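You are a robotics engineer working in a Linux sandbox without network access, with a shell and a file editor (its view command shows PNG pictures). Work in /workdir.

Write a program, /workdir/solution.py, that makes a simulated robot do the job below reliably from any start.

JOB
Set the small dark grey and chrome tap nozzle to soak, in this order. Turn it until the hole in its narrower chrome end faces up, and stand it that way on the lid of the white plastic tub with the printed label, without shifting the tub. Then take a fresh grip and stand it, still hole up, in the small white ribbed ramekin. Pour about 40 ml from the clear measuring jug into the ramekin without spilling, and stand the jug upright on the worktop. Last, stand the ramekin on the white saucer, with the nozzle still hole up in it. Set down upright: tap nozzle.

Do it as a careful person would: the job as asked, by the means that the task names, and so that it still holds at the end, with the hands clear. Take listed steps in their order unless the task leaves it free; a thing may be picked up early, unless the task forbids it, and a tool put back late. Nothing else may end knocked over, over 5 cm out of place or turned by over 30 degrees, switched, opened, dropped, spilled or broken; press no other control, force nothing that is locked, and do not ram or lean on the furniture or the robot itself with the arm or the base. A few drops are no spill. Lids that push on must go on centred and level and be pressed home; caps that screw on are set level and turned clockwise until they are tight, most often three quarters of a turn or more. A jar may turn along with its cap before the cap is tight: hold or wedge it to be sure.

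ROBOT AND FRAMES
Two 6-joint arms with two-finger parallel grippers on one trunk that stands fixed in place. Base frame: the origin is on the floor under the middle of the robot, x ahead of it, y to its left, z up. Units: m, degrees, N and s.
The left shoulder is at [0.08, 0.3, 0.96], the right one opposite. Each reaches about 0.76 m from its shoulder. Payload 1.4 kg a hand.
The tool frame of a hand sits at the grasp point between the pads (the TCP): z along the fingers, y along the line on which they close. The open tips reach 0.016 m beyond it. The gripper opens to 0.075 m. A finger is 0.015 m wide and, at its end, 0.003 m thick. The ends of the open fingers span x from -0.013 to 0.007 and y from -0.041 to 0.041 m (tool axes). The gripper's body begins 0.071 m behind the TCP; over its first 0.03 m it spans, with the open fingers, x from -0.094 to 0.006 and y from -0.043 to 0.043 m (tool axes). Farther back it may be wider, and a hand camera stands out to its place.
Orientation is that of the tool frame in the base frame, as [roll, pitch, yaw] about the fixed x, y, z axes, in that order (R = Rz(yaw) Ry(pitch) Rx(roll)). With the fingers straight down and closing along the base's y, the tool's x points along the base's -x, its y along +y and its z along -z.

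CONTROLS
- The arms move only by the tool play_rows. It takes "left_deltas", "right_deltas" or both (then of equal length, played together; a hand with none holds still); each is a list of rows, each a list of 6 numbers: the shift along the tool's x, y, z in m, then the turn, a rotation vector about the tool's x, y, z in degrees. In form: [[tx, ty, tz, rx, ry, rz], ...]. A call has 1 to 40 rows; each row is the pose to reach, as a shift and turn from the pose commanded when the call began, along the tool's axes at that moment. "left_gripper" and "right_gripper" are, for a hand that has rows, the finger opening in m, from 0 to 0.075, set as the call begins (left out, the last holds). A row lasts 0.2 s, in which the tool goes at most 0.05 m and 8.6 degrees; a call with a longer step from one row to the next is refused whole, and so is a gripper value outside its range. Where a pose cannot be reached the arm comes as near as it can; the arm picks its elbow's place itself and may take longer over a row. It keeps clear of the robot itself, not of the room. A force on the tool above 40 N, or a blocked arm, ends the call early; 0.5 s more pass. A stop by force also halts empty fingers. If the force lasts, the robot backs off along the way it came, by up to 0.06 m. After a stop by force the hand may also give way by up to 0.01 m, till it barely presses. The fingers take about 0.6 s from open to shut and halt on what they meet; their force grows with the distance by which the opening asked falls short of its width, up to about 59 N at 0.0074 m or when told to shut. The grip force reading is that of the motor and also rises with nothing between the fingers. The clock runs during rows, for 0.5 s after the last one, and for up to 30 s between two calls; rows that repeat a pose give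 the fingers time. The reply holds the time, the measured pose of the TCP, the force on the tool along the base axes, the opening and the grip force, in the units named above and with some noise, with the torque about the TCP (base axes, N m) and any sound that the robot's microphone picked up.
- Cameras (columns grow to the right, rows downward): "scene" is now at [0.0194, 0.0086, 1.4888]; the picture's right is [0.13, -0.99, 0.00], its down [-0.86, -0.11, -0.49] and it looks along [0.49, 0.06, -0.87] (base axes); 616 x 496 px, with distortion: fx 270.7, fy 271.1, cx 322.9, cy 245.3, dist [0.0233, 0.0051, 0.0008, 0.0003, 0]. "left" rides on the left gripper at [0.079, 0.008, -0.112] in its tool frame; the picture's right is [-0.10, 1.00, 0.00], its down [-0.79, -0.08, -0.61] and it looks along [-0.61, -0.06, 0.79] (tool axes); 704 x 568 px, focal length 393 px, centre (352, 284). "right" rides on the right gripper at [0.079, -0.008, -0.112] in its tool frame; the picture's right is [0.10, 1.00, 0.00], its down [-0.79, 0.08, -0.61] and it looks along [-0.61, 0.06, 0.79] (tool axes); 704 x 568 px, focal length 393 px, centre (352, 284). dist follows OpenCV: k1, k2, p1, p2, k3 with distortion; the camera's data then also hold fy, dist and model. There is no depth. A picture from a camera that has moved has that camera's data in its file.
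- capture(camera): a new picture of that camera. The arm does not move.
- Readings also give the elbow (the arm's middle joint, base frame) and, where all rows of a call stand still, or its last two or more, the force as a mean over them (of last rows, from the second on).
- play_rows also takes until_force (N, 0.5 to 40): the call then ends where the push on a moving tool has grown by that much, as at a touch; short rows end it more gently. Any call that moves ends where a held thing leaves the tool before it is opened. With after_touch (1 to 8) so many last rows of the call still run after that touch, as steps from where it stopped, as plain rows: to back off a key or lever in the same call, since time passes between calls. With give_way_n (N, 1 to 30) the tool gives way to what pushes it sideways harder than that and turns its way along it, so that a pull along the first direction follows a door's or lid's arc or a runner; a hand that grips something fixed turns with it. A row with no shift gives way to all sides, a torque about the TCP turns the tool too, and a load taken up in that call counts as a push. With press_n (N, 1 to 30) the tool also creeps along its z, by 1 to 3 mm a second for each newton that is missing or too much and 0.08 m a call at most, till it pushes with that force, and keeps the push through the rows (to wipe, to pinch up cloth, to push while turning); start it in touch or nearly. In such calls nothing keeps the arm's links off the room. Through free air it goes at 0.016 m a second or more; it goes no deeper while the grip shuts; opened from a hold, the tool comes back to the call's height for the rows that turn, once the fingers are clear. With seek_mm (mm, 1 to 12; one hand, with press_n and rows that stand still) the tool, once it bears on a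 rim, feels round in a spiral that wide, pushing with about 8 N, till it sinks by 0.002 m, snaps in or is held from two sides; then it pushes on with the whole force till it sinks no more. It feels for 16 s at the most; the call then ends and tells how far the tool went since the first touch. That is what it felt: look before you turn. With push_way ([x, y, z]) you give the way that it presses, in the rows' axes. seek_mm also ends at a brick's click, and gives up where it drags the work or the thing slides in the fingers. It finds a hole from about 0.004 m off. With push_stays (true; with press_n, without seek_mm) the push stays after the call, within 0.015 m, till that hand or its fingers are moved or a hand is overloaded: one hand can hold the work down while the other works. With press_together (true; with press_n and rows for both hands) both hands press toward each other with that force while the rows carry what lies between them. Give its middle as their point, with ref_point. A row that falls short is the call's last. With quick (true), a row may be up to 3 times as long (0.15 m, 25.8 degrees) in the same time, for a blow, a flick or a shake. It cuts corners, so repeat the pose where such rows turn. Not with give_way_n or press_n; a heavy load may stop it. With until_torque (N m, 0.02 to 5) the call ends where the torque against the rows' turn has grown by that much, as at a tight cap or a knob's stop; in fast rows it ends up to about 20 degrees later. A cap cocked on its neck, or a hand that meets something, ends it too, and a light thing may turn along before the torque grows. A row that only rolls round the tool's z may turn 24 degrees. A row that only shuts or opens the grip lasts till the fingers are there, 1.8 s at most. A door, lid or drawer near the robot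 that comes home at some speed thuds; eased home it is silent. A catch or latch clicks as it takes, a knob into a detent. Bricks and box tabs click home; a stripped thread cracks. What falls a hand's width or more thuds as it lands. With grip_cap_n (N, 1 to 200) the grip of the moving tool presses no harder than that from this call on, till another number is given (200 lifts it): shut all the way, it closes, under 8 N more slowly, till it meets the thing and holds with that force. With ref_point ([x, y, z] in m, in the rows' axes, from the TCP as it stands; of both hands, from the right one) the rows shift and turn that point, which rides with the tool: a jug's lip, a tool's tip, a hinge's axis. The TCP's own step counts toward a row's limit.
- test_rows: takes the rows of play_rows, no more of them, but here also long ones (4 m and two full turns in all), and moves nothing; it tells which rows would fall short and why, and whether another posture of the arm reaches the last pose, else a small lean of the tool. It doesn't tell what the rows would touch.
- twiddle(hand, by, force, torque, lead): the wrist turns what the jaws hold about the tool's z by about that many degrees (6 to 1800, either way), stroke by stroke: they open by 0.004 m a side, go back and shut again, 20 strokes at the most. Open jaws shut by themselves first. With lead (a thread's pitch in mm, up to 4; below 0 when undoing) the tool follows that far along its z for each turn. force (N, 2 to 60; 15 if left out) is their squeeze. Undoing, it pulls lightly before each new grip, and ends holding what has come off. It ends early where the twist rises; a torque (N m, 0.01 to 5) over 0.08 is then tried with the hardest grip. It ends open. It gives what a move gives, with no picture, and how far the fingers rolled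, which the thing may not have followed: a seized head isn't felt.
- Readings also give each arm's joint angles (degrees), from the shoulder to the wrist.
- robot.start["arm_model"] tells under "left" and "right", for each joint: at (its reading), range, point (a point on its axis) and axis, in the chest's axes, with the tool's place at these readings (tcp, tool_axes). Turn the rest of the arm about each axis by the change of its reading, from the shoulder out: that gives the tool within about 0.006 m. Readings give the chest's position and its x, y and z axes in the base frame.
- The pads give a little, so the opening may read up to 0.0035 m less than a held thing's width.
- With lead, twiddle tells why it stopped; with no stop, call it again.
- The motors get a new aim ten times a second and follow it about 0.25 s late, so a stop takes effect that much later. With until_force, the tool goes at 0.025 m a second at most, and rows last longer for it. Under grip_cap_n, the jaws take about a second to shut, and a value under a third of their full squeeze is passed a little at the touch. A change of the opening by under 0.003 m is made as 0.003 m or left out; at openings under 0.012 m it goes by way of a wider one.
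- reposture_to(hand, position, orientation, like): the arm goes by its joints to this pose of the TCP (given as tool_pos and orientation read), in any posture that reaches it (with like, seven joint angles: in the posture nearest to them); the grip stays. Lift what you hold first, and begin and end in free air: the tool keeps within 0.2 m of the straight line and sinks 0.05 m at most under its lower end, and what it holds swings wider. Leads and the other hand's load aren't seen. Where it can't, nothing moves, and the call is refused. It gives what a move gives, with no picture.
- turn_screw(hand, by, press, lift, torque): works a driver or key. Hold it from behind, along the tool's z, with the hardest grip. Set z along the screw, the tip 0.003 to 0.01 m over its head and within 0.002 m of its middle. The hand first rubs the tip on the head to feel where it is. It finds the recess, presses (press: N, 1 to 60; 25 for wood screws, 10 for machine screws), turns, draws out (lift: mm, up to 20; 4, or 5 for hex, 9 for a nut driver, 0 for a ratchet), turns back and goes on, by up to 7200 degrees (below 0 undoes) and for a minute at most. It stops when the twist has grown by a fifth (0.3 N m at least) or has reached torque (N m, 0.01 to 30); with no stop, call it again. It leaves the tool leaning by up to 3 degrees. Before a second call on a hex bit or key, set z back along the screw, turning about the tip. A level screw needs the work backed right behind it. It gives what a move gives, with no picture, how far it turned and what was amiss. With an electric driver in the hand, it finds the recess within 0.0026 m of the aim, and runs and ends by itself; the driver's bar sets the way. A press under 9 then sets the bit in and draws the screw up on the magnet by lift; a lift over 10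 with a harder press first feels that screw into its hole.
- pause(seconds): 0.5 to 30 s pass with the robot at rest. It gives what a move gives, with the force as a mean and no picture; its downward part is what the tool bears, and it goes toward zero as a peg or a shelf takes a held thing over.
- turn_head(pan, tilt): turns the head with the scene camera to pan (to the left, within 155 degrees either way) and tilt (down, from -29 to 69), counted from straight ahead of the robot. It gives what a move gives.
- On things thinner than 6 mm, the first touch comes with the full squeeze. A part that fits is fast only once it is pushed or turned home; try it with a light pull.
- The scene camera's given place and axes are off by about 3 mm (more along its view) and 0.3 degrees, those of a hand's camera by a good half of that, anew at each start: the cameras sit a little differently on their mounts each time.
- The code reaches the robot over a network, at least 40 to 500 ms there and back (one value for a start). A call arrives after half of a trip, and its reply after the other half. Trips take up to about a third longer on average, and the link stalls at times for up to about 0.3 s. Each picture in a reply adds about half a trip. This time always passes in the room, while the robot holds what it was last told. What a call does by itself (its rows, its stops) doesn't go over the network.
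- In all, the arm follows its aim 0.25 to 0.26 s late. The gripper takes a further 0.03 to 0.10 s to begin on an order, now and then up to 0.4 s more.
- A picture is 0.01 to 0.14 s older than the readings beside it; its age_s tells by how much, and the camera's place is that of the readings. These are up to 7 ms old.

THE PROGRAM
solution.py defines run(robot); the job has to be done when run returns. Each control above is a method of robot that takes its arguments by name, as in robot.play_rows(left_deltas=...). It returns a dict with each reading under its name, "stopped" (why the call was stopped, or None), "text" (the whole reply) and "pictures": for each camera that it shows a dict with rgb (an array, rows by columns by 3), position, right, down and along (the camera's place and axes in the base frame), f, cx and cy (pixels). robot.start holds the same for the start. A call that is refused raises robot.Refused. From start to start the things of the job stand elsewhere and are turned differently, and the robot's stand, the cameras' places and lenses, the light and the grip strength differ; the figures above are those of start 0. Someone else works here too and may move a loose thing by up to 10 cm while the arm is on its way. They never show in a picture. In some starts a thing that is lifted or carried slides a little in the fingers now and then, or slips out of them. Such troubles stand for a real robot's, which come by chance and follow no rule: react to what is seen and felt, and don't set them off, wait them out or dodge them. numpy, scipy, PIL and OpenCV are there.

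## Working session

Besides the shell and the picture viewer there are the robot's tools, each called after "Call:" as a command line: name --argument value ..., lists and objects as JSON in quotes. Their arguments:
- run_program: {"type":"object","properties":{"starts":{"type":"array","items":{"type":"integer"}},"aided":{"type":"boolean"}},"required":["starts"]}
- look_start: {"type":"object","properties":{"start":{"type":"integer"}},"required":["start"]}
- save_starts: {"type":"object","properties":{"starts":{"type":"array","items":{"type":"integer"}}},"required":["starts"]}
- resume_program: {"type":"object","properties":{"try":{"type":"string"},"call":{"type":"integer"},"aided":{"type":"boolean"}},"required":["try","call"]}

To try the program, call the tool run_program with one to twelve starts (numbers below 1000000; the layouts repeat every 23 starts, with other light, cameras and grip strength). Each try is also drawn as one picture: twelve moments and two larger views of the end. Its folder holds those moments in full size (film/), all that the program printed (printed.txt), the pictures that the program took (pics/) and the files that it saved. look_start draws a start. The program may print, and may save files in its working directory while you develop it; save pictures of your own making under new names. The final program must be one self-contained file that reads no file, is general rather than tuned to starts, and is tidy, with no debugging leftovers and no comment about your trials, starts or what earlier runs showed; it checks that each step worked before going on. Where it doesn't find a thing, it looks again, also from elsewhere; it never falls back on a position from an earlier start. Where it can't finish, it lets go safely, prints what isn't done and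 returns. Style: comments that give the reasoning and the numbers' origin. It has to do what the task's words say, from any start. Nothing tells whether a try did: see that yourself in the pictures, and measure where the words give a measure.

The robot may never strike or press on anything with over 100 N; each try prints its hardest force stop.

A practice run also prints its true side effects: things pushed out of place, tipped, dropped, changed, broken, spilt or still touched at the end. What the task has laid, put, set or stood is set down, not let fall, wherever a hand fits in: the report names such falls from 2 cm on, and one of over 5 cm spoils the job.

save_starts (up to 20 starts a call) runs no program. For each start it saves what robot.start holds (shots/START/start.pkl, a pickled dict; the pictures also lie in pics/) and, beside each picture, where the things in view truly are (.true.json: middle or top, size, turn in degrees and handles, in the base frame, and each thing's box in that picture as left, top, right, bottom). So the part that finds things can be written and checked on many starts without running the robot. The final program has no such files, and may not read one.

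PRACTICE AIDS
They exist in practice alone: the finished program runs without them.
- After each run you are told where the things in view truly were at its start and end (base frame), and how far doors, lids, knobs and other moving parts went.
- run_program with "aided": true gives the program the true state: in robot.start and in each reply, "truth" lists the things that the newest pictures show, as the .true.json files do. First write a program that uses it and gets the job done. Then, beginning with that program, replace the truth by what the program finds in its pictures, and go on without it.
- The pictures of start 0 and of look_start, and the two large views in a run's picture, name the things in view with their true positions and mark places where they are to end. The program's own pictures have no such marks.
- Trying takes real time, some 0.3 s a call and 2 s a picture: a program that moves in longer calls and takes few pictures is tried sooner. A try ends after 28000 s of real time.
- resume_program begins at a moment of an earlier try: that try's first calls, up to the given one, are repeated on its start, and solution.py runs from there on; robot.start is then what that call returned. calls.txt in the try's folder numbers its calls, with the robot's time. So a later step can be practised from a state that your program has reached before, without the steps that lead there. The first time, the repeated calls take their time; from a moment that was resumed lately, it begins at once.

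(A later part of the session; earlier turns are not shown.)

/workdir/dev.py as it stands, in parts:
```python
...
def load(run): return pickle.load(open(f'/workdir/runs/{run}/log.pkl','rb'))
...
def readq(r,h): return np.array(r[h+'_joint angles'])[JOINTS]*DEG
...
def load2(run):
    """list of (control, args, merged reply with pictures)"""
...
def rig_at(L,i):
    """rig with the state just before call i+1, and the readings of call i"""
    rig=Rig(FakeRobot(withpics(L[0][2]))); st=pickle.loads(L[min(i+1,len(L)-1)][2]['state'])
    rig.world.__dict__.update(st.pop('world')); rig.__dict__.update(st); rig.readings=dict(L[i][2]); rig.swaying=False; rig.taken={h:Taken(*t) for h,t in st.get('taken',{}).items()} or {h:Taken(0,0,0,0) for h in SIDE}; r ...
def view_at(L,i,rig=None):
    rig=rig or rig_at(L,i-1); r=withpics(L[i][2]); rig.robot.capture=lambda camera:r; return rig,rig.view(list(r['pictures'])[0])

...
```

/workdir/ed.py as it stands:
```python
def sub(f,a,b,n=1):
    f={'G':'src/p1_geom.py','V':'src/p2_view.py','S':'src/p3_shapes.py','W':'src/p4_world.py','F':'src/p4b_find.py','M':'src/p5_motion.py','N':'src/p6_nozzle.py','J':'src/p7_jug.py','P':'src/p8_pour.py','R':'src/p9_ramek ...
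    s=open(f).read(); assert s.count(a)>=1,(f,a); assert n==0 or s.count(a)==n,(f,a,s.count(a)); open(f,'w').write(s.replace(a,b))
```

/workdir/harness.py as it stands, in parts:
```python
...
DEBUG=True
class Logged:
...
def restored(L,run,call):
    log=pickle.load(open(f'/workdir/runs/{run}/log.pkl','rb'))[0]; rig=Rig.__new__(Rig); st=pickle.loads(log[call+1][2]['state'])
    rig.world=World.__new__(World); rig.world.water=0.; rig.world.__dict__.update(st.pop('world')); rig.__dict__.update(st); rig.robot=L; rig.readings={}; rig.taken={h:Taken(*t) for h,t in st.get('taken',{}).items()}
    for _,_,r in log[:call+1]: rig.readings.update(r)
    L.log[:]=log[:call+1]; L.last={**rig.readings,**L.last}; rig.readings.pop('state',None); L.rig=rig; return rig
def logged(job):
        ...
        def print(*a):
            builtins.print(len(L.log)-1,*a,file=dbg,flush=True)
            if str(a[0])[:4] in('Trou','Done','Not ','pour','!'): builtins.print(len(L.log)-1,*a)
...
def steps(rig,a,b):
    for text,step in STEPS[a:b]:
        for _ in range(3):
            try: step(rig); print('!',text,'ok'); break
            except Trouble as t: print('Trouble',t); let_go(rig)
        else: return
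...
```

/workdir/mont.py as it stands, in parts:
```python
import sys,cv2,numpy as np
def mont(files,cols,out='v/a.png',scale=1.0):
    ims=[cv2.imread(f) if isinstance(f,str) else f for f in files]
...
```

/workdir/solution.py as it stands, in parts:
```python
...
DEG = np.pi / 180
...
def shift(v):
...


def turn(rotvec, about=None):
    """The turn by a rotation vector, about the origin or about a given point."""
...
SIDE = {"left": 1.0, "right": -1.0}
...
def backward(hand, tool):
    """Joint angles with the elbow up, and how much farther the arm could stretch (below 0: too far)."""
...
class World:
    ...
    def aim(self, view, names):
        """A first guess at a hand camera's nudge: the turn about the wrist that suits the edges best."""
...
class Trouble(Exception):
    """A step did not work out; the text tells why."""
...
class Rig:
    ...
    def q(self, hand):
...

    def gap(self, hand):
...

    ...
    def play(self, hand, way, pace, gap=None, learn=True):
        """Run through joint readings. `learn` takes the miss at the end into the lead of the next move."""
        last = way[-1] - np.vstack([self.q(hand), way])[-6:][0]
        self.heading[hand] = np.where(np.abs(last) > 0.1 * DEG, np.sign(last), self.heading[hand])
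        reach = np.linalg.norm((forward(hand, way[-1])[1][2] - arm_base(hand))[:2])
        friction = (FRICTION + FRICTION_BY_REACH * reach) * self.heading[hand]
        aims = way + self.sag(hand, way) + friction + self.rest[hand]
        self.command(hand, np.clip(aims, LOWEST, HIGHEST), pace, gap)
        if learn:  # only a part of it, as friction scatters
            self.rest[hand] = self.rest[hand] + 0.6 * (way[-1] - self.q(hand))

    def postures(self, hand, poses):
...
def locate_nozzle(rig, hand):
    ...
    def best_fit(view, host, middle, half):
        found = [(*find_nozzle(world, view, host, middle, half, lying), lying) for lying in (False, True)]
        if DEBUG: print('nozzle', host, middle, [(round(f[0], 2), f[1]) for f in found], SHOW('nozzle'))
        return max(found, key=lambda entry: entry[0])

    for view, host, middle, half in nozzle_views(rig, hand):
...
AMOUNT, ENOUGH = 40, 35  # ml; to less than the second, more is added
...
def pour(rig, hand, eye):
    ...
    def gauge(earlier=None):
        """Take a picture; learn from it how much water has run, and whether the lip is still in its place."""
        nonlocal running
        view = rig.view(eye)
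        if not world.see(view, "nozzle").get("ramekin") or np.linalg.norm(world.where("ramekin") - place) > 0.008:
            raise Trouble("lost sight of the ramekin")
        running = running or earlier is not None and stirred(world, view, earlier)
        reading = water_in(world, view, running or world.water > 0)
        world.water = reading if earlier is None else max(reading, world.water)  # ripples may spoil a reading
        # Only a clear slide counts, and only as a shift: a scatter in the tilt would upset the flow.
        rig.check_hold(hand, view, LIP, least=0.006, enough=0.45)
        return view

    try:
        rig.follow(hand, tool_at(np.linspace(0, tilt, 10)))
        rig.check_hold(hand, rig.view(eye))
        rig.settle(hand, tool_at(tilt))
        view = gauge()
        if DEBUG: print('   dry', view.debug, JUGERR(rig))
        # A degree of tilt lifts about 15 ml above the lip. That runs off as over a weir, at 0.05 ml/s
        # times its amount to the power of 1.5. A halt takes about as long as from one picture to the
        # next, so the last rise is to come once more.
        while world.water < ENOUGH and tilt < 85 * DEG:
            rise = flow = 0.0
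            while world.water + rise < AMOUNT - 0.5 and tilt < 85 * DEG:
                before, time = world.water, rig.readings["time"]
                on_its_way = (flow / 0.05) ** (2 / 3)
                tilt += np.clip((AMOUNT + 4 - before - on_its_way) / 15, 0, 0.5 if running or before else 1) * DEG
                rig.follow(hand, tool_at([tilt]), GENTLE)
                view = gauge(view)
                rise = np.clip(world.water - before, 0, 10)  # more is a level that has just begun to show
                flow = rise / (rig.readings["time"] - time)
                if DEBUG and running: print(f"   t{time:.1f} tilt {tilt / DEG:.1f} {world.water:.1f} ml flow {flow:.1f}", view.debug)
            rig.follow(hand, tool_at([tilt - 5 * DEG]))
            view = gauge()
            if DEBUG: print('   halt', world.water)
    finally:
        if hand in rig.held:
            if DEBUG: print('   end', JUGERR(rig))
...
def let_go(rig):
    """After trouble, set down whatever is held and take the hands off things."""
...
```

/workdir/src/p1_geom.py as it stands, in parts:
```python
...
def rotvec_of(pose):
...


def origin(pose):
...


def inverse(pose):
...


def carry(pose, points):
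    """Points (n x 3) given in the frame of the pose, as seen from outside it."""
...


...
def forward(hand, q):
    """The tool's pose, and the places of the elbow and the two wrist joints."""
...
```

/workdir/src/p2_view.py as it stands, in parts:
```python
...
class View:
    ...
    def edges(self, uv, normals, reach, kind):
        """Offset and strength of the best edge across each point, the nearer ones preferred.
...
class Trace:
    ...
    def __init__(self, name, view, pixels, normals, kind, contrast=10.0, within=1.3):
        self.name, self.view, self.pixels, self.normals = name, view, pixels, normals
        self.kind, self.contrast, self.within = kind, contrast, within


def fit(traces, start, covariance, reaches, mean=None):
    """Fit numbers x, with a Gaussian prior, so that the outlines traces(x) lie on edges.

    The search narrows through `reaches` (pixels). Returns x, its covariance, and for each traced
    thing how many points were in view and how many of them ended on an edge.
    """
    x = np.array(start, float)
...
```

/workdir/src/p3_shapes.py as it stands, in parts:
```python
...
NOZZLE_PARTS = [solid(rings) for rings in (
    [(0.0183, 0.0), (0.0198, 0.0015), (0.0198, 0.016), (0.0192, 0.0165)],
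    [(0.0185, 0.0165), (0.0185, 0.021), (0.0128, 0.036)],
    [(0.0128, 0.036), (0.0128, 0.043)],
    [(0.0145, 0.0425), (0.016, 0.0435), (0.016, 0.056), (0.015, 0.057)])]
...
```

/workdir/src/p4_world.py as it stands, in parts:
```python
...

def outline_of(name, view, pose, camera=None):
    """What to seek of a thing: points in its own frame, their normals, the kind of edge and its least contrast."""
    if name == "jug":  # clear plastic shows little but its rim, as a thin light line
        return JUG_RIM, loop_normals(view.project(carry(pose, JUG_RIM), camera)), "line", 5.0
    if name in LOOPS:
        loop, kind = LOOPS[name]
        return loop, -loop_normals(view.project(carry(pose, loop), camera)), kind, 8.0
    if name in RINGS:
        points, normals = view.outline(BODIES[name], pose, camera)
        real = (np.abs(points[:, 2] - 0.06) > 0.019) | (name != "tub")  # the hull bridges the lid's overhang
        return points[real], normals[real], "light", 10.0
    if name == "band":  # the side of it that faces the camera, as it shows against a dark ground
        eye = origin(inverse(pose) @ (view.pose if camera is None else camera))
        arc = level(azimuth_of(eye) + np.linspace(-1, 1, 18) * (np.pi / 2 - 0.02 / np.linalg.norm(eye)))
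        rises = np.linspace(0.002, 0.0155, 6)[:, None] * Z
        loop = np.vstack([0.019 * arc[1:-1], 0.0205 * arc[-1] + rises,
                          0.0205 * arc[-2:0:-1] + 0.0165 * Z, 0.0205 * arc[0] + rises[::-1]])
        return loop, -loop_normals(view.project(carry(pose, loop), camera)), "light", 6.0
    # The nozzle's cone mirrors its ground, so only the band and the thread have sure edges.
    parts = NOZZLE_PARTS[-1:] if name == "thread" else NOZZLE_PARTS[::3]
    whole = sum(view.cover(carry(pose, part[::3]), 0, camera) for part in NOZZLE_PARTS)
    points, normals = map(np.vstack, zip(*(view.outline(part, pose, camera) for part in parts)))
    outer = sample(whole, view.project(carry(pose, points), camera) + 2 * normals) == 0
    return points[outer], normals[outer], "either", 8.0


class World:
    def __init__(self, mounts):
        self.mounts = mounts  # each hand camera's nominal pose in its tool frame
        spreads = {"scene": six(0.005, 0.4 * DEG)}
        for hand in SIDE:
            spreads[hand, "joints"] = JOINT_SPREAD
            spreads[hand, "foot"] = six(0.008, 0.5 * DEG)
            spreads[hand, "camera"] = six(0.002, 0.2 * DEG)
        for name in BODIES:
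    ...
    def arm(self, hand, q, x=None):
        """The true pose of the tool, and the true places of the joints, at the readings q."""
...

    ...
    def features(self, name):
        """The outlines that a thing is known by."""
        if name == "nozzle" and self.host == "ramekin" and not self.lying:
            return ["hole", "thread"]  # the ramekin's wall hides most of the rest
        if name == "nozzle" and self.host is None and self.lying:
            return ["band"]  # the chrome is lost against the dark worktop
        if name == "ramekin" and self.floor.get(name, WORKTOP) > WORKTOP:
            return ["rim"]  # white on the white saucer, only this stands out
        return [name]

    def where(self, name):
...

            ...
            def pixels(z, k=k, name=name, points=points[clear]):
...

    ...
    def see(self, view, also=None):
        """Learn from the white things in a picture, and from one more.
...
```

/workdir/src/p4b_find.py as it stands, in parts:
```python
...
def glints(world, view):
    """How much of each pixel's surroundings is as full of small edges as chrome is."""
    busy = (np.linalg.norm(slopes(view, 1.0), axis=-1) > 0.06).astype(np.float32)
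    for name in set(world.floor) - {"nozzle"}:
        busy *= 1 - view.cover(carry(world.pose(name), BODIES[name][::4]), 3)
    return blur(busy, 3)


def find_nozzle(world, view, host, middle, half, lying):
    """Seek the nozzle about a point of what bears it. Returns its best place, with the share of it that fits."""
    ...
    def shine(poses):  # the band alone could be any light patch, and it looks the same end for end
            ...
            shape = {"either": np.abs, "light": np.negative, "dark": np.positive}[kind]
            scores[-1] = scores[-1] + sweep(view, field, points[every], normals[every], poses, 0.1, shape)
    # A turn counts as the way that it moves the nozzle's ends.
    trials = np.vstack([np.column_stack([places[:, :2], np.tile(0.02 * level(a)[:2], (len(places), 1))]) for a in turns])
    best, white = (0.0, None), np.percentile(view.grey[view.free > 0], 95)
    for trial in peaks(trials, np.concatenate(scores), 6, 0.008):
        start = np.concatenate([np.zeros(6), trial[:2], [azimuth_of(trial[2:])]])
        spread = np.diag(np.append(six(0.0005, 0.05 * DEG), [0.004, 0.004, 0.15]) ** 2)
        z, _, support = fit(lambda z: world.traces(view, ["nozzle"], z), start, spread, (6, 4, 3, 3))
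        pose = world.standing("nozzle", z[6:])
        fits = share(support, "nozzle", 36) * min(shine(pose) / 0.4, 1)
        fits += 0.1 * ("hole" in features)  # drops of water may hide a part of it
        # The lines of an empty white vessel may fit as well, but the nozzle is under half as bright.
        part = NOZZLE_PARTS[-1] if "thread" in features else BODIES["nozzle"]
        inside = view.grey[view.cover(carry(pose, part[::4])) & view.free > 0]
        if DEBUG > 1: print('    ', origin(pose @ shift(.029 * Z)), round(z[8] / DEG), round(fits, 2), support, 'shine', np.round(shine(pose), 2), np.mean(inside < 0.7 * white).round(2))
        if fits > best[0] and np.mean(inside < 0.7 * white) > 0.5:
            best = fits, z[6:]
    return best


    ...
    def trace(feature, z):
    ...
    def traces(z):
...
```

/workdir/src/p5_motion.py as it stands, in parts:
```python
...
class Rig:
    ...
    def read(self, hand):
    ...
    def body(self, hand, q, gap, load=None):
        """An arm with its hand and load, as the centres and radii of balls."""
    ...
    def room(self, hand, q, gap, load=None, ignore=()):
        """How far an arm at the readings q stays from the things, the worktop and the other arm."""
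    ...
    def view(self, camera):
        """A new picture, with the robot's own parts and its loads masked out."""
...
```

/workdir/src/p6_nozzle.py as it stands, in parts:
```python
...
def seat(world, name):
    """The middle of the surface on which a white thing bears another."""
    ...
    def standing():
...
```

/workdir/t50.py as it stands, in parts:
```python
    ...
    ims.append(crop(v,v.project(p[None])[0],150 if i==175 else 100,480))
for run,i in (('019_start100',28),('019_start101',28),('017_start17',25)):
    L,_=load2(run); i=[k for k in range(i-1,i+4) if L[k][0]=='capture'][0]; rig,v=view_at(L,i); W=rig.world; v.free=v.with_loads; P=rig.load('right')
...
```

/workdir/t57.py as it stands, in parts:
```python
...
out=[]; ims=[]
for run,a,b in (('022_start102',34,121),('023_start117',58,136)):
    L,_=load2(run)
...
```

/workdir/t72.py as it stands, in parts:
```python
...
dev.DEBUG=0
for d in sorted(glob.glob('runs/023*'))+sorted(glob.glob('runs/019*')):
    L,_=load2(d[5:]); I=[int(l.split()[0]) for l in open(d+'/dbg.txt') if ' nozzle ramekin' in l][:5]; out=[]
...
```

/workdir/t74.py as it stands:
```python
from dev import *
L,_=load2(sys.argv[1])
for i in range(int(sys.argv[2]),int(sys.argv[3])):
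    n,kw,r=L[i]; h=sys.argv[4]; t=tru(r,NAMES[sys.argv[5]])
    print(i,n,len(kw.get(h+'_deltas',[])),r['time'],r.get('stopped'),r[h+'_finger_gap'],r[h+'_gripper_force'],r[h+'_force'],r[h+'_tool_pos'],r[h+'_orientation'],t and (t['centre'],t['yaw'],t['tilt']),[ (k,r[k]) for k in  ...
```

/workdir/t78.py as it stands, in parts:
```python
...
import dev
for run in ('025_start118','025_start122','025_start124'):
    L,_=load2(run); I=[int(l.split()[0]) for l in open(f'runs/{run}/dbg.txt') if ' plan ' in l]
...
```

View /workdir/v/a.png

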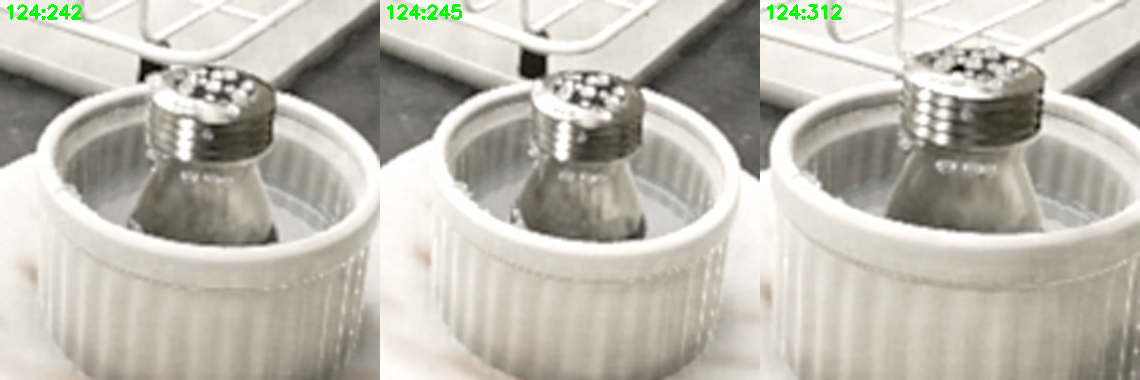

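```bash
cd /workdir; cat > t81.py <<'E'
from dev import *
import dev
dev.DEBUG=0
src=open('src/p4_world.py').read(); src=src[src.index('def outline_of'):src.index('class World')]
cases=[('025_start124',[242,245,312]),('023_start109',[238,241]),('023_start111',[247]),('023_start114',[219]),('023_start115',[244]),('023_start116',[231]),('019_start101',[214]),('023_start113',[228]),('019_start103',[69,184]),('023_start106',[74]),('023_start117',[67,70,146,149,225])]
V=[]
for run,I in cases:
    L,_=load2(run)
    for i in I: rig,v=view_at(L,i); rig.world.see(v); V.append((run[-3:]+':'+str(i),rig.world,v))
print([a for a,_,_ in V])
for parts,feat in (('[-1:]',['hole','thread']),('[-1:]',['thread']),('[1:]',['hole','thread']),('[1:]',['thread'])):
    exec(src.replace('NOZZLE_PARTS[-1:]','NOZZLE_PARTS'+parts),dev.__dict__)
    World.features=lambda s,n:feat if n=='nozzle' else [n]
    print(parts,feat,np.round([find_nozzle(W,v,'ramekin',seat(W,'ramekin'),.021,False)[0]-.1*('hole' in feat) for _,W,v in V],2))
E
python t81.py
```

```text
['124:242', '124:245', '124:312', '109:238', '109:241', '111:247', '114:219', '115:244', '116:231', '101:214', '113:228', '103:69', '103:184', '106:74', '117:67', '117:70', '117:146', '117:149', '117:225']
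[-1:] ['hole', 'thread'] [0.55 0.52 0.59 0.64 0.62 0.65 0.69 0.73 0.69 0.63 0.7  0.77 0.77 0.79 0.4  0.35 0.37 0.33 0.37]
[-1:] ['thread'] [0.53 0.44 0.67 0.56 0.56 0.64 0.72 0.64 0.56 0.75 0.81 0.59 0.5  0.58 0.56 0.59 0.59 0.53 0.54]
[1:] ['hole', 'thread'] [0.53 0.56 0.54 0.65 0.63 0.56 0.68 0.75 0.68 0.58 0.71 0.8  0.77 0.83 0.34 0.29 0.37 0.43 0.39]
[1:] ['thread'] [0.71 0.74 0.75 0.71 0.74 0.65 0.78 0.89 0.73 0.78 0.79 0.59 0.5  0.67 0.43 0.48 0.55 0.54 0.5 ]
```

```bash
cd /workdir; python - <<'E'
from ed import *
sub('V','''        self.kind, self.contrast, self.within = kind, contrast, within
''','''        self.kind, self.contrast, self.within = kind, contrast, within

    def share(self, x, least):
        """The share of the points that lie on edges, counting at least so many points."""
        if not len(self.normals):
            return 0.0
        offset, strength = self.view.edges(self.pixels(x), self.normals, 3, self.kind)
        return np.sum((np.abs(offset) < self.within) & (strength > self.contrast)) / max(len(offset), least)
''')
sub('W','''    # The nozzle's cone mirrors its ground, so only the band and the thread have sure edges.
    parts = NOZZLE_PARTS[-1:] if name == "thread" else NOZZLE_PARTS[::3]''','''    # The nozzle's cone mirrors its ground, so it counts only where the band is hidden.
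    parts = NOZZLE_PARTS[1:] if name == "chrome" else NOZZLE_PARTS[::3]''')
sub('W','''return ["hole", "thread"]  # the ramekin's wall hides most of the rest''','''return ["hole", "chrome"]  # the ramekin's wall hides the band, and drops of water may hide the hole''')
sub('F','''        z, _, support = fit(lambda z: world.traces(view, ["nozzle"], z), start, spread, (6, 4, 3, 3))
        pose = world.standing("nozzle", z[6:])
        fits = share(support, "nozzle", 36) * min(shine(pose) / 0.4, 1)
        fits += 0.1 * ("hole" in features)  # drops of water may hide a part of it
''','''        z, _, support = fit(lambda z: world.traces(view, ["nozzle"], z), start, spread, (6, 4, 3, 3))
        pose = world.standing("nozzle", z[6:])
        fits = max(trace.share(z, 36) for trace in world.traces(view, ["nozzle"], z)) * min(shine(pose) / 0.4, 1)
''')
sub('F','''if "thread" in features else''','''if "hole" in features else''')
E
sed -i "s#sorted(glob.glob('runs/023\*'))+sorted(glob.glob('runs/019\*'))#sorted(glob.glob('runs/025*'))+sorted(glob.glob('runs/023*'))+sorted(glob.glob('runs/019*'))#; s/\]\[:5\]/][1:6]/" t72.py; time python t72.py
```

```text
118 101:1.00/0.66[0 0]  221:1.00/0.55[0 0]  245:0.90/0.49[-1 -1]
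119 83:1.00/0.64[0 0]  204:0.93/0.63[ 0 -1]  229:0.93/0.60[-1 -1]
120 101:1.00/0.62[ 0 -1]
121 82:1.00/0.54[-1  0]  185:1.00/0.55[0 0]  212:0.97/0.53[-1 -1]
122 84:1.00/0.67[0 0]  208:1.00/0.62[0 0]  232:0.67/0.62[ 0 -1]
123 80:1.00/0.59[-1 -1]  180:1.00/0.55[-1 -1]  206:0.85/0.58[ 0 -1]
124 83:1.00/0.58[0 0]  211:1.00/0.69[ 0 -1]  242:0.70/0.58[-2 10]  245:0.67/0.60[1 0]  312:0.65/0.53[-3  2]
125 83:1.00/0.64[-1  0]  202:0.93/0.70[0 0]  225:0.67/0.50[-1 -1]
106 77:1.00/0.46[0 0]  205:1.00/0.59[0 0]  227:1.00/0.53[-2 -1]
107 72:1.00/0.58[0 0]  191:0.97/0.65[0 0]  224:0.70/0.58[ 1 -1]
108 73:1.00/0.55[ 0 -1]  81:1.00/0.62[ 0 -1]  86:1.00/0.56[0 0]  91:1.00/0.47[0 0]  95:1.00/0.70[ 0 -1]
109 73:1.00/0.61[0 0]  207:0.97/0.72[0 0]  238:0.71/0.57[-1  0]  241:0.79/0.62[1 0]  290:0.68/0.67[-1  0]
110 77:1.00/0.51[-1  0]  172:1.00/0.55[-1  0]  196:0.88/0.54[ 0 -1]
111 72:1.00/0.58[ 0 -1]  208:1.00/0.58[ 0 -1]  218:1.00/0.65[0 0]  247:0.75/0.70[5 1]
112 74:0.90/0.64[ 0 -1]  201:0.97/0.55[ 0 -1]  234:0.90/0.55[-1 -1]
113 104:1.00/0.63[0 0]  200:0.95/0.65[0 0]  228:0.80/0.61[-1  0]
114 73:1.00/0.55[0 0]  194:1.00/0.54[0 0]  219:0.78/0.60[2 0]  222:0.95/0.58[2 0]
115 91:1.00/0.56[0 0]  220:1.00/0.54[0 0]  244:0.87/0.59[1 0]
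116 73:1.00/0.54[0 0]  198:1.00/0.56[0 0]  231:0.70/0.59[1 0]
117 70:0.44/0.51[27 70]  146:0.47/0.37[28 73]  149:0.60/0.32[28 71]  225:0.51/0.39[27 74]  228:0.44/0.47[28 70]
100 102:1.00/0.70[0 0]  192:1.00/0.62[0 0]  216:0.88/0.58[-1 -1]
101 73:1.00/0.63[-1  0]  183:1.00/0.56[-1  0]  214:0.75/0.50[-2 -1]
102 70:1.00/0.56[-1  0]  188:1.00/0.61[-1  0]  212:0.75/0.59[-1 -1]
103 72:1.00/0.66[0 0]  184:1.00/0.64[0 0]  210:0.93/0.49[0 0]
104 74:1.00/0.54[-1 -1]  187:1.00/0.60[-1 -1]  211:1.00/0.47[-2  0]
105 73:1.00/0.50[0 0]  162:1.00/0.56[0 0]
real	4m33.134s
user	4m0.767s
sys	0m7.614s
```

```bash
cd /workdir; python - <<'E'
from ed import *
sub('N','''        return max(found, key=lambda entry: entry[0])
''','''        if host and host == world.host:  # a worse view will do for what is known already
            found = [(fits + 0.07 * (lying == world.lying), place, lying) for fits, place, lying in found]
        return max(found, key=lambda entry: entry[0])
''')
sub('P','''        nonlocal running
        view = rig.view(eye)
''','''        nonlocal running
        if rig.gap(hand) < rig.taken[hand].width - 0.001:  # the bar's edges are rounded
            raise Trouble("the jug's handle has slid to the fingertips")
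        view = rig.view(eye)
''')
sub('P','''        # A degree of tilt lifts about 15 ml above the lip. That runs off as over a weir, at 0.05 ml/s
        # times its amount to the power of 1.5. A halt takes about as long as from one picture to the
        # next, so the last rise is to come once more.
        while world.water < ENOUGH and tilt < 85 * DEG:
''','''        # A degree of tilt lifts about 15 ml above the lip. That runs off as over a weir, at 0.05 ml/s
        # times its amount to the power of 1.5. A halt takes about as long as from one picture to the
        # next, so the last rise is to come once more.
        fine = 0.5
        while world.water < ENOUGH and tilt < 85 * DEG:
''')
sub('P','0, 0.5 if running or before else 1) * DEG','0, fine if running or before else 1) * DEG')
sub('P','''np.clip(world.water - before, 0, 10)  # more is a level that has just begun to show''','''np.clip(world.water - before, 0, 8)  # more is a level that has just begun to show''')
sub('P','''            view = gauge()
            if DEBUG: print('   halt', world.water)
''','''            view, fine = gauge(), 0.15  # the old tilt alone will bring what the halt held back
            if DEBUG: print('   halt', world.water)
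''')
E
cat > e13.py <<'E'
def job(L):
    rig=restored(L,'023_start117',57); rig.swaying=False
    print('!',rig.held,rig.world.floor,rig.world.host,SHOW('nozzle'))
    let_go(rig)
    steps(rig,2,3)
run=logged(job)
E
awk '$1>=50 && $1<=60' runs/023_start117/dbg.txt | cut -c1-200; cat src/p*.py harness.py e13.py > solution.py
```

```text
54   at [ 1.6191 -0.7726  0.6399] [-0.0396 -0.2318 -0.2609] [ 0.4732 -0.0952  0.945 ] nozzle:[0.475, -0.096, 0.974] y-69 t0
55 gap 0.0313 nozzle:[0.475, -0.097, 0.974] y-69 t0
57 Trouble (stand the nozzle in the ramekin): the nozzle slipped out of the right hand.
```

Call:
resume_program --try "023_start117" --call 57 --aided true

```text
start 117: the program ran to its end; ended at 708 s after 155 calls; force stops 0; side effects: noodle bowl was pushed out of place; paste tub was pushed out of place; tap nozzle was dropped, not set down; picture: runs/026_start117/film.png
truly, at the start (base frame, m): tap nozzle middle [0.555, -0.352, 0.876], turned 159.0 degrees; tub lid middle [0.474, -0.095, 0.936], turned 50.0 degrees; ramekin top [0.455, 0.087, 0.858], turned 124.0 degrees; measuring jug middle [0.478, 0.292, 0.922], turned 37.0 degrees; ramekin middle [0.455, 0.087, 0.873], turned 124.0 degrees; right worktop top [0.72, -0.2, 0.85], turned -90.0 degrees; used saucer top [0.716, -0.154, 0.856], turned -6.0 degrees; noodle bowl middle [0.55, -0.35, 0.892], turned -90.0 degrees; scouring paste tub middle [0.474, -0.095, 0.896], turned 50.0 degrees; mug middle [0.695, 0.37, 0.897], turned 145.0 degrees; tumbler middle [0.715, 0.275, 0.896], turned -90.0 degrees; top drawer middle [0.674, 0.2, 0.734], slid to 0.0 (shut 0.0, open 0.575); left food cupboard door middle [0.429, -0.301, 0.486], turned to 0.0 degrees (shut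 0.0, open 108.0); teaspoon middle [0.685, 0.155, 0.857], turned -68.0 degrees; sink plug middle [0.688, 0.483, 0.865], turned -90.0 degrees; saucer middle [0.716, -0.154, 0.86], turned -6.0 degrees
truly, at the end (base frame, m): tap nozzle middle [0.411, 0.027, 0.868], turned -106.0 degrees; tub lid middle [0.697, -0.412, 0.936], turned -47.0 degrees; ramekin top [0.666, -0.037, 0.858], turned 92.0 degrees; measuring jug middle [0.478, 0.292, 0.922], turned 37.0 degrees; ramekin middle [0.666, -0.037, 0.873], turned 92.0 degrees; right worktop top [0.72, -0.2, 0.85], turned -90.0 degrees; used saucer top [0.753, -0.187, 0.856], turned 2.0 degrees; noodle bowl middle [0.426, -0.664, 0.893], turned -69.0 degrees
truly, parts that move: top drawer slides from 0 (shut) to 575 (open) mm: 0 at the start, 0 to 0 on the way, 0 at the end; left food cupboard door turns from 0 (shut) to 108 (open) degrees: 0 at the start, 0 to 0 on the way, 0 at the end; kettle switch turns from 0 (shut) to 14 (open) degrees: 0 at the start, 0 to 0 on the way, 0 at the end; kettle lid turns from 0 (shut) to 82 (open) degrees: -0 at the start, -0 to -0 on the way, -0 at the end; electric pot heat dial turns from 210 (shut) to 0 (open) degrees: 210 at the start, 210 to 210 on the way, 210 at the end; second drawer slides from 0 (shut) to 575 (open) mm: 0 at the start, 0 to 0 on the way, 0 at the end; kitchen scale tare button slides from 0 (shut) to 2 (open) mm: -0 at the start, -0 to -0 on the way, -0 at the end
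57 ! {} {'bowl': np.float64(0.85), 'saucer': np.float64(0.85), 'tub': np.float64(0.85), 'ramekin': np.float64(0.85), 'jug': 0.85, 'nozzle': 0.85} None nozzle:[0.435, 0.01, 0.868] y-172 t95
83 Trouble a move was stopped: right hand out of reach, approached as far as the arm can
153 Trouble can't find the bowl
211 Trouble can't get a clear view of the saucer
```

```bash
cd /workdir; awk '$1<=90' runs/026_start117/dbg.txt | cut -c1-230; python ev.py 026 | head -30
```

```text
57 ! {} {'bowl': np.float64(0.85), 'saucer': np.float64(0.85), 'tub': np.float64(0.85), 'ramekin': np.float64(0.85), 'jug': 0.85, 'nozzle': 0.85} None nozzle:[0.435, 0.01, 0.868] y-172 t95
64 nozzle None [0.4742 0.0008 0.85  ] [(np.float64(0.36), array([ 0.4429,  0.0417, -0.0108])), (np.float64(0.68), array([0.4308, 0.013 , 1.79  ]))] nozzle:[0.434, 0.01, 0.868] y-172 t95
67 nozzle None [0.4308 0.013  0.85  ] [(np.float64(0.28), array([0.4291, 0.0268, 0.0019])), (np.float64(0.89), array([0.4329, 0.0118, 1.7044]))] nozzle:[0.434, 0.01, 0.868] y-172 t95
79 nozzle None [ 0.4371 -0.0168  0.85  ] [(np.float64(0.36), array([0.425 , 0.0137, 0.0082])), (np.float64(0.73), array([0.4328, 0.014 , 1.7047]))] nozzle:[0.434, 0.01, 0.868] y-172 t95
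82 nozzle None [0.4328 0.014  0.85  ] [(np.float64(0.4), array([0.4528, 0.0276, 0.0079])), (np.float64(0.64), array([0.4231, 0.0235, 2.0666]))] nozzle:[0.425, 0.02, 0.868] y-152 t95
83 Trouble a move was stopped: right hand out of reach, approached as far as the arm can
026_start117
  57 stopped stopped in row 10 (right hand): the held thing left the tool; the commanded pose is now the measured one
  67->68 play R scouring paste tub [-11 -45  12] y-9 t24 grip 0.075
  70->74 play R scouring paste tub [  3 -58 -12] y-72 t0 grip 0.075
  76->77 play R scouring paste tub [  7 141   0] y-25 t0 grip 0.075
  79->80 play R nozzle [-9 10  0] y20 t95 grip 0.075
  79->80 play R scouring paste tub [14 34  0] y-10 t0 grip 0.075
  83->84 play R nozzle [-13  10   0] y52 t95 grip 0.075
  83->84 play R ramekin [-3 22  0] y11 t0 grip 0.075
  83->84 play R scouring paste tub [-2 51  0] y-38 t0 grip 0.075
  86->90 play R scouring paste tub [  69 -107    0] y49 t0 grip 0.075
  101->102 play R ramekin [ 32 -54   0] y-5 t0 grip 0.075
  101->102 play R scouring paste tub [ 14 -37   0] y21 t0 grip 0.075
  107->108 play R scouring paste tub [ 7 -1  0] y-6 t0 grip 0.075
  113->114 play R ramekin [ 25 -20   0] y0 t0 grip 0.075
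  116->117 play R scouring paste tub [  6 -28   0] y36 t0 grip 0.075
  119->120 play R scouring paste tub [ 7 12  0] y-10 t0 grip 0.075
  122->123 play R scouring paste tub [ -8 -79   0] y-7 t0 grip 0.075
  125->129 play R scouring paste tub [ 31 -37   0] y-75 t0 grip 0.075
  125->129 play R bowl [-12 -21   0] y7 t0 grip 0.075
  134->135 play R scouring paste tub [-2 -4  0] y9 t0 grip 0.075
  137->141 play R scouring paste tub [ 14 -33   0] y42 t0 grip 0.075
  137->141 play R bowl [-16 -83   1] y-34 t0 grip 0.075
  143->144 play R bowl [-22 -91   1] y10 t0 grip 0.075
  143->144 play R scouring paste tub [11  2  0] y-6 t0 grip 0.075
  146->147 play R bowl [ -74 -116    0] y42 t0 grip None
  175->176 play R scouring paste tub [21  5  0] y0 t0 grip 0.075
  178->179 play R scouring paste tub [18  9  0] y-2 t0 grip 0.075
  184->185 play R ramekin [ 34 -29   0] y3 t0 grip 0.075
  187->188 play R ramekin [-13 -32   0] y19 t0 grip 0.075
```

View /workdir/runs/026_start117/film.png

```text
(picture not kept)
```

```bash
cd /workdir; cat > t82.py <<'E'
from dev import *
for run,a,b in ((x.split(':')) for x in sys.argv[1:]):
    log=load(run)[0]; print(run)
    for i in range(int(a),int(b)):
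        n,kw,r=log[i]
        if n=='play_rows' and 'right_deltas' in kw:
            st=pickle.loads(r['state']); d=inverse(forward('right',st['aim']['right'])[0])@forward('right',readq(r,'right'))[0]
            print('  ',i,(origin(d)*1e3).round(),(rotvec_of(d)/DEG).round(1),r.get('stopped'))
E
python t82.py 026_start117:56:72 023_start117:56:66
```

```text
026_start117
   56 [ 3. -1. -0.] [0.1 0.2 0.1] None
   57 [ -1. -84. -78.] [ 2.9 -2.9  3.8] stopped in row 10 (right hand): the held thing left the tool; the commanded pose is now the measured one
   58 [ 7.  3. 63.] [ 0.   1.2 -0.1] None
   59 [-10.  -1.  52.] [-0.2  0.4 -0.2] None
   62 [-11.   9.  61.] [-0.1  1.7 -0.5] None
   65 [-19.   4.  50.] [-0.2  0.5  0.1] None
   68 [-17.  18.  55.] [-1.3 -1.3 -0.9] None
   71 [35. 29. 23.] [ 0.6 -0.5 -0.5] None
023_start117
   56 [ 3. -1. -0.] [0.1 0.2 0.1] None
   57 [ -1. -84. -78.] [ 2.9 -2.9  3.8] stopped in row 10 (right hand): the held thing left the tool; the commanded pose is now the measured one
   58 [4. 0. 8.] [ 0.1  0.9 -0. ] None
   59 [-1. -2. -3.] [-0.2 -0.5  0. ] None
   62 [0. 4. 6.] [-0.   0.2 -0.5] None
   65 [-0. -2. -4.] [0.1 0.2 0.4] None
```

```bash
cd /workdir; mv runs/026* runs_x/; cat > t83.py <<'E'
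from dev import *
for d in sorted(glob.glob('runs/025*')+glob.glob('runs/023*')):
    log=load(d[5:])[0]; m=[]
    for i,(n,kw,r) in enumerate(log):
        if n=='play_rows' and not r.get('stopped'):
            h='left' if 'left_deltas' in kw else 'right'; st=pickle.loads(r['state'])
            m.append((round(np.linalg.norm(origin(forward(h,st['aim'][h])[0])-origin(forward(h,readq(r,h))[0]))*1e3),i,h in st['held']))
    print(d[-3:],max(x for x in m if not x[2]),max(x for x in m if x[2]),end=' | ')
E
python t83.py; python - <<'E'
from ed import *
sub('M','''        if learn:  # only a part of it, as friction scatters
            self.rest[hand] = self.rest[hand] + 0.6 * (way[-1] - self.q(hand))
''','''        miss = way[-1] - self.q(hand)
        if np.linalg.norm(origin(forward(hand, way[-1])[0]) - origin(self.read(hand))) > 0.04:
            self.aim[hand] = self.aim[hand] - miss  # softness doesn't explain that much
            raise Trouble(f"the {hand} hand didn't get where it was sent")
        if learn:  # only a part of it, as friction scatters
            self.rest[hand] = self.rest[hand] + 0.6 * miss
''')
sub('harness.py','''    L.log[:]=log[:call+1];''','''    if log[call+1][0]=='play_rows':
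        for h in SIDE:
            if h+'_deltas' in log[call+1][1]:
                d=np.array(log[call+1][1][h+'_deltas'][-1]); rig.aim[h]=backward(h,forward(h,rig.aim[h])[0]@inverse(shift(d[:3])@turn(d[3:]*DEG)))[0]
    L.log[:]=log[:call+1];''')
E
cat src/p*.py harness.py e13.py > solution.py
```

```text
106 (8, 224, False) (39, 214, True) | 107 (14, 215, False) (44, 206, True) | 108 (8, 25, False) (14, 26, True) | 109 (16, 287, False) (51, 224, True) | 110 (10, 193, False) (43, 139, True) | 111 (13, 224, False) (45, 228, True) | 112 (8, 226, False) (38, 132, True) | 113 (11, 220, False) (40, 165, True) | 114 (10, 217, False) (44, 206, True) | 115 (14, 41, False) (42, 191, True) | 116 (11, 222, False) (51, 216, True) | 117 (11, 95, False) (12, 35, True) | 118 (9, 243, False) (48, 236, True) | 119 (10, 227, False) (44, 132, True) | 120 (9, 255, False) (39, 189, True) | 121 (8, 210, False) (43, 112, True) | 122 (16, 229, False) (54, 223, True) | 123 (8, 169, False) (41, 145, True) | 124 (12, 255, False) (42, 134, True) | 125 (9, 222, False) (42, 134, True) | 
```

Call:
resume_program --try "023_start117" --call 57 --aided true

```text
start 117: the program ran to its end; ended at 683 s after 158 calls; force stops 0; side effects: tap nozzle was dropped, not set down; picture: runs/027_start117/film.png
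truly, at the start (base frame, m): tap nozzle middle [0.555, -0.352, 0.876], turned 159.0 degrees; tub lid middle [0.474, -0.095, 0.936], turned 50.0 degrees; ramekin top [0.455, 0.087, 0.858], turned 124.0 degrees; measuring jug middle [0.478, 0.292, 0.922], turned 37.0 degrees; ramekin middle [0.455, 0.087, 0.873], turned 124.0 degrees; right worktop top [0.72, -0.2, 0.85], turned -90.0 degrees; used saucer top [0.716, -0.154, 0.856], turned -6.0 degrees; noodle bowl middle [0.55, -0.35, 0.892], turned -90.0 degrees; scouring paste tub middle [0.474, -0.095, 0.896], turned 50.0 degrees; mug middle [0.695, 0.37, 0.897], turned 145.0 degrees; tumbler middle [0.715, 0.275, 0.896], turned -90.0 degrees; top drawer middle [0.674, 0.2, 0.734], slid to 0.0 (shut 0.0, open 0.575); left food cupboard door middle [0.429, -0.301, 0.486], turned to 0.0 degrees (shut 0.0, open 108.0); teaspoon middle [0.685, 0.155, 0.857], turned -68.0 degrees; sink plug middle [0.688, 0.483, 0.865], turned -90.0 degrees; saucer middle [0.716, -0.154, 0.86], turned -6.0 degrees
truly, at the end (base frame, m): tap nozzle middle [0.466, 0.008, 0.868], turned 156.0 degrees; tub lid middle [0.474, -0.095, 0.936], turned 50.0 degrees; ramekin top [0.458, 0.092, 0.858], turned 128.0 degrees; measuring jug middle [0.478, 0.292, 0.922], turned 37.0 degrees; ramekin middle [0.458, 0.092, 0.873], turned 128.0 degrees; right worktop top [0.72, -0.2, 0.85], turned -90.0 degrees; used saucer top [0.716, -0.154, 0.856], turned -6.0 degrees; noodle bowl middle [0.55, -0.35, 0.892], turned -90.0 degrees; kettle switch middle [0.793, -0.427, 0.888], turned to 0.0 degrees (shut 0.0, open 14.0); rice bowl middle [0.52, -0.76, 0.884], turned -90.0 degrees; scouring paste tub middle [0.474, -0.095, 0.896], turned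 50.0 degrees; saucer middle [0.716, -0.154, 0.86], turned -6.0 degrees; kettle lid middle [0.891, -0.375, 1.065], turned to -0.0 degrees (shut 0.0, open 82.0); kettle middle [0.89, -0.403, 0.964], turned -90.0 degrees; kettle base middle [0.89, -0.372, 0.861], turned -90.0 degrees; electric pot heat dial middle [0.793, -0.73, 0.902], turned to 210.0 degrees (shut 210.0, open 0.0)
truly, parts that move: top drawer slides from 0 (shut) to 575 (open) mm: 0 at the start, 0 to 0 on the way, 0 at the end; left food cupboard door turns from 0 (shut) to 108 (open) degrees: 0 at the start, 0 to 0 on the way, 0 at the end; second drawer slides from 0 (shut) to 575 (open) mm: 0 at the start, 0 to 0 on the way, 0 at the end; kitchen scale tare button slides from 0 (shut) to 2 (open) mm: -0 at the start, -0 to -0 on the way, -0 at the end; kettle switch turns from 0 (shut) to 14 (open) degrees: 0 at the start, 0 to 0 on the way, 0 at the end; kettle lid turns from 0 (shut) to 82 (open) degrees: -0 at the start, -0 to -0 on the way, -0 at the end; electric pot heat dial turns from 210 (shut) to 0 (open) degrees: 210 at the start, 210 to 210 on the way, 210 at the end
57 ! {} {'bowl': np.float64(0.85), 'saucer': np.float64(0.85), 'tub': np.float64(0.85), 'ramekin': np.float64(0.85), 'jug': 0.85, 'nozzle': 0.85} None nozzle:[0.435, 0.01, 0.868] y-172 t95
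86 Trouble the fingers missed the nozzle
150 Trouble can't find the nozzle
214 Trouble can't find the nozzle
```

```bash
cd /workdir; awk '$1<=100' runs/027_start117/dbg.txt | sed 's/np.float64//g; s/np.float32//g' | cut -c1-200; python ev.py 027 | head -30; python t74.py 027_start117 78 88 right nozzle | cut -c1-200
```

```text
57 ! {} {'bowl': (0.85), 'saucer': (0.85), 'tub': (0.85), 'ramekin': (0.85), 'jug': 0.85, 'nozzle': 0.85} None nozzle:[0.435, 0.01, 0.868] y-172 t95
64 nozzle None [0.4742 0.0008 0.85  ] [((0.32), array([0.4468, 0.0212, 0.011 ])), ((0.7), array([0.4325, 0.0139, 1.7211]))] nozzle:[0.434, 0.01, 0.868] y-172 t95
67 nozzle None [0.4325 0.0139 0.85  ] [((0.39), array([ 0.4595,  0.0162, -0.0066])), ((0.64), array([0.4316, 0.0131, 1.7769]))] nozzle:[0.434, 0.01, 0.868] y-172 t95
73 nozzle None [ 0.4375 -0.0151  0.85  ] [((0.43), array([ 0.4433,  0.041 , -0.0084])), ((0.64), array([0.4335, 0.0138, 1.6893]))] nozzle:[0.434, 0.01, 0.868] y-172 t95
76 nozzle None [0.4335 0.0138 0.85  ] [((0.37), array([ 0.4597,  0.0158, -0.0017])), ((0.86), array([0.4332, 0.0118, 1.7044]))] nozzle:[0.434, 0.01, 0.868] y-172 t95
76 plan 95.0 0.0 -12.0 -10.0 0.2500000118743628 1.0
84   at [  2.0875   1.0759 -15.4101] [ 0.1201  1.093  -0.0464] [ 0.4377 -0.0167  0.8715] nozzle:[0.434, 0.01, 0.868] y-172 t95
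85 gap 0.0 nozzle:[0.447, 0.009, 0.868] y163 t95
86 Trouble the fingers missed the nozzle
93 nozzle None [ 0.4377 -0.0167  0.85  ] [((0.39), array([0.4906, 0.043 , 0.004 ])), ((0.64), array([0.4656, 0.0117, 1.1828]))] nozzle:[0.466, 0.008, 0.868] y156 t95
96 nozzle None [0.4656 0.0117 0.85  ] [((0.28), array([0.4686, 0.0228, 0.0148])), ((0.52), array([0.467 , 0.011 , 1.1299]))] nozzle:[0.466, 0.008, 0.868] y156 t95
99 nozzle tub [ 0.4743 -0.0931  0.945 ] [((0.24), array([ 0.4977, -0.071 ,  0.0057])), (0.0, None)] nozzle:[0.466, 0.008, 0.868] y156 t95
027_start117
  57 stopped stopped in row 10 (right hand): the held thing left the tool; the commanded pose is now the measured one
  84->85 play R nozzle [13 -1  0] y-25 t95 grip 0.0
  84->85 play R ramekin [1 4 0] y0 t0 grip 0.0
  85->86 play R nozzle [19 -1  0] y-7 t95 grip 0.0439
78 pause 0 213.8 None 0.0439 0.1 [-0.6, -2.3, 1.3] [0.4145, 0.0318, 0.9321] [-166.3, -0.1, -94.1] ([0.434, 0.01, 0.868], -172.0, 95) []
79 capture 0 213.8 None 0.0439 0.1 [-0.6, -2.3, 1.3] [0.4145, 0.0318, 0.9321] [-166.3, -0.1, -94.1] ([0.434, 0.01, 0.868], -172.0, 95) []
80 play_rows 10 218.3 None 0.0439 0.0 [0.9, 1.6, 0.8] [0.4222, 0.0316, 0.9077] [-166.2, -0.8, -94.4] ([0.434, 0.01, 0.868], -172.0, 95) []
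81 play_rows 7 220.8 None 0.0439 0.0 [-1.0, -1.9, -2.4] [0.423, 0.0312, 0.9109] [-165.9, -0.4, -94.5] ([0.434, 0.01, 0.868], -172.0, 95) []
82 play_rows 14 224.6 None 0.0439 0.0 [1.4, 4.3, 8.2] [0.4248, 0.0307, 0.9008] [-165.2, -0.4, -94.6] ([0.434, 0.01, 0.868], -172.0, 95) []
83 play_rows 9 227.5 None 0.0439 0.1 [-0.6, 2.4, 9.8] [0.4251, 0.0304, 0.8996] [-165.0, -0.3, -94.6] ([0.434, 0.01, 0.868], -172.0, 95) []
84 play_rows 8 230.1 None 0.0439 0.1 [-7.1, -2.2, 10.8] [0.4258, 0.0303, 0.8985] [-165.0, -0.2, -94.3] ([0.434, 0.01, 0.868], -172.0, 95) []
85 play_rows 2 233.1 None 0.0 20.2 [-3.7, -1.2, 11.8] [0.4379, 0.0329, 0.9018] [-162.7, 1.5, -94.3] ([0.447, 0.009, 0.868], 163.0, 95) []
86 play_rows 2 234.8 None 0.0439 0.1 [-1.9, -1.9, 11.0] [0.4357, 0.0324, 0.895] [-163.6, 0.9, -94.2] ([0.466, 0.008, 0.868], 156.0, 95) []
87 play_rows 8 237.6 None 0.0439 0.0 [-4.9, -5.9, -1.5] [0.4309, 0.0331, 0.9159] [-164.9, 0.6, -94.2] ([0.466, 0.008, 0.868], 156.0, 95) []
```

```bash
cd /workdir; cat > t84.py <<'E'
from dev import *
L,_=load2('027_start117'); rig=rig_at(L,84); W=rig.world
for i in (81,82,84):
    q=readq(L[i][2],'right'); c,r=rig.body('right',q,.044); T=W.arm('right',q)[0]
    for n in ('tub','ramekin','nozzle','jug'):
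        d=np.array([W.room(c[k:k+1],r[k:k+1],['worktop']+[m for m in W.floor if m!=n]) for k in range(len(c))]); k=d.argmin()
        print(i,n,(d[k]*1e3).round(1),carry(inverse(T),c[k:k+1])[0],r[k],end=' | ')
    print()
print(T, W.where('tub'),W.where('ramekin'))
E
python t84.py; ls runs/027_start117/film; python tv.py 2 .8 027_start117:76 027_start117:79
```

```text
81 tub 65.9 [ 0.086 -0.008 -0.118] 0.018 | 81 ramekin 6.1 [-0.0148 -0.022   0.008 ] 0.0 | 81 nozzle 21.2 [ 0.007 -0.022  0.016] 0.0 | 81 jug 100.0 [-0.078 -0.028 -0.087] 0.018 | 
82 tub 56.7 [ 0.086 -0.008 -0.118] 0.018 | 82 ramekin 1.0 [-0.0148 -0.022   0.008 ] 0.0 | 82 nozzle 20.0 [ 0.007 -0.022  0.016] 0.0 | 82 jug 101.0 [-0.078 -0.028 -0.087] 0.018 | 
84 tub 53.2 [ 0.086 -0.008 -0.118] 0.018 | 84 ramekin 2.0 [-0.0148 -0.022   0.008 ] 0.0 | 84 nozzle 20.0 [ 0.007 -0.022  0.016] 0.0 | 84 jug 101.0 [-0.078 -0.028 -0.087] 0.018 | 
[[-0.0201 -0.9741  0.2253  0.4272]
 [-0.9997  0.0168 -0.0165  0.0287]
 [ 0.0123 -0.2256 -0.9741  0.8922]
 [ 0.      0.      0.      1.    ]] [ 0.4742 -0.093   0.85  ] [0.4545 0.0896 0.85  ]
00_148s.png
01_175s.png
02_212s.png
03_238s.png
04_267s.png
05_301s.png
06_369s.png
07_416s.png
08_470s.png
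09_523s.png
10_632s.png
11_683s.png
027_start117:76 {'saucer': True, 'tub': True, 'ramekin': True} {'saucer': (27, 27), 'tub': (66, 59), 'ramekin': (80, 69)}
027_start117:79 {'ramekin': True} {'ramekin': (97, 93)}
```

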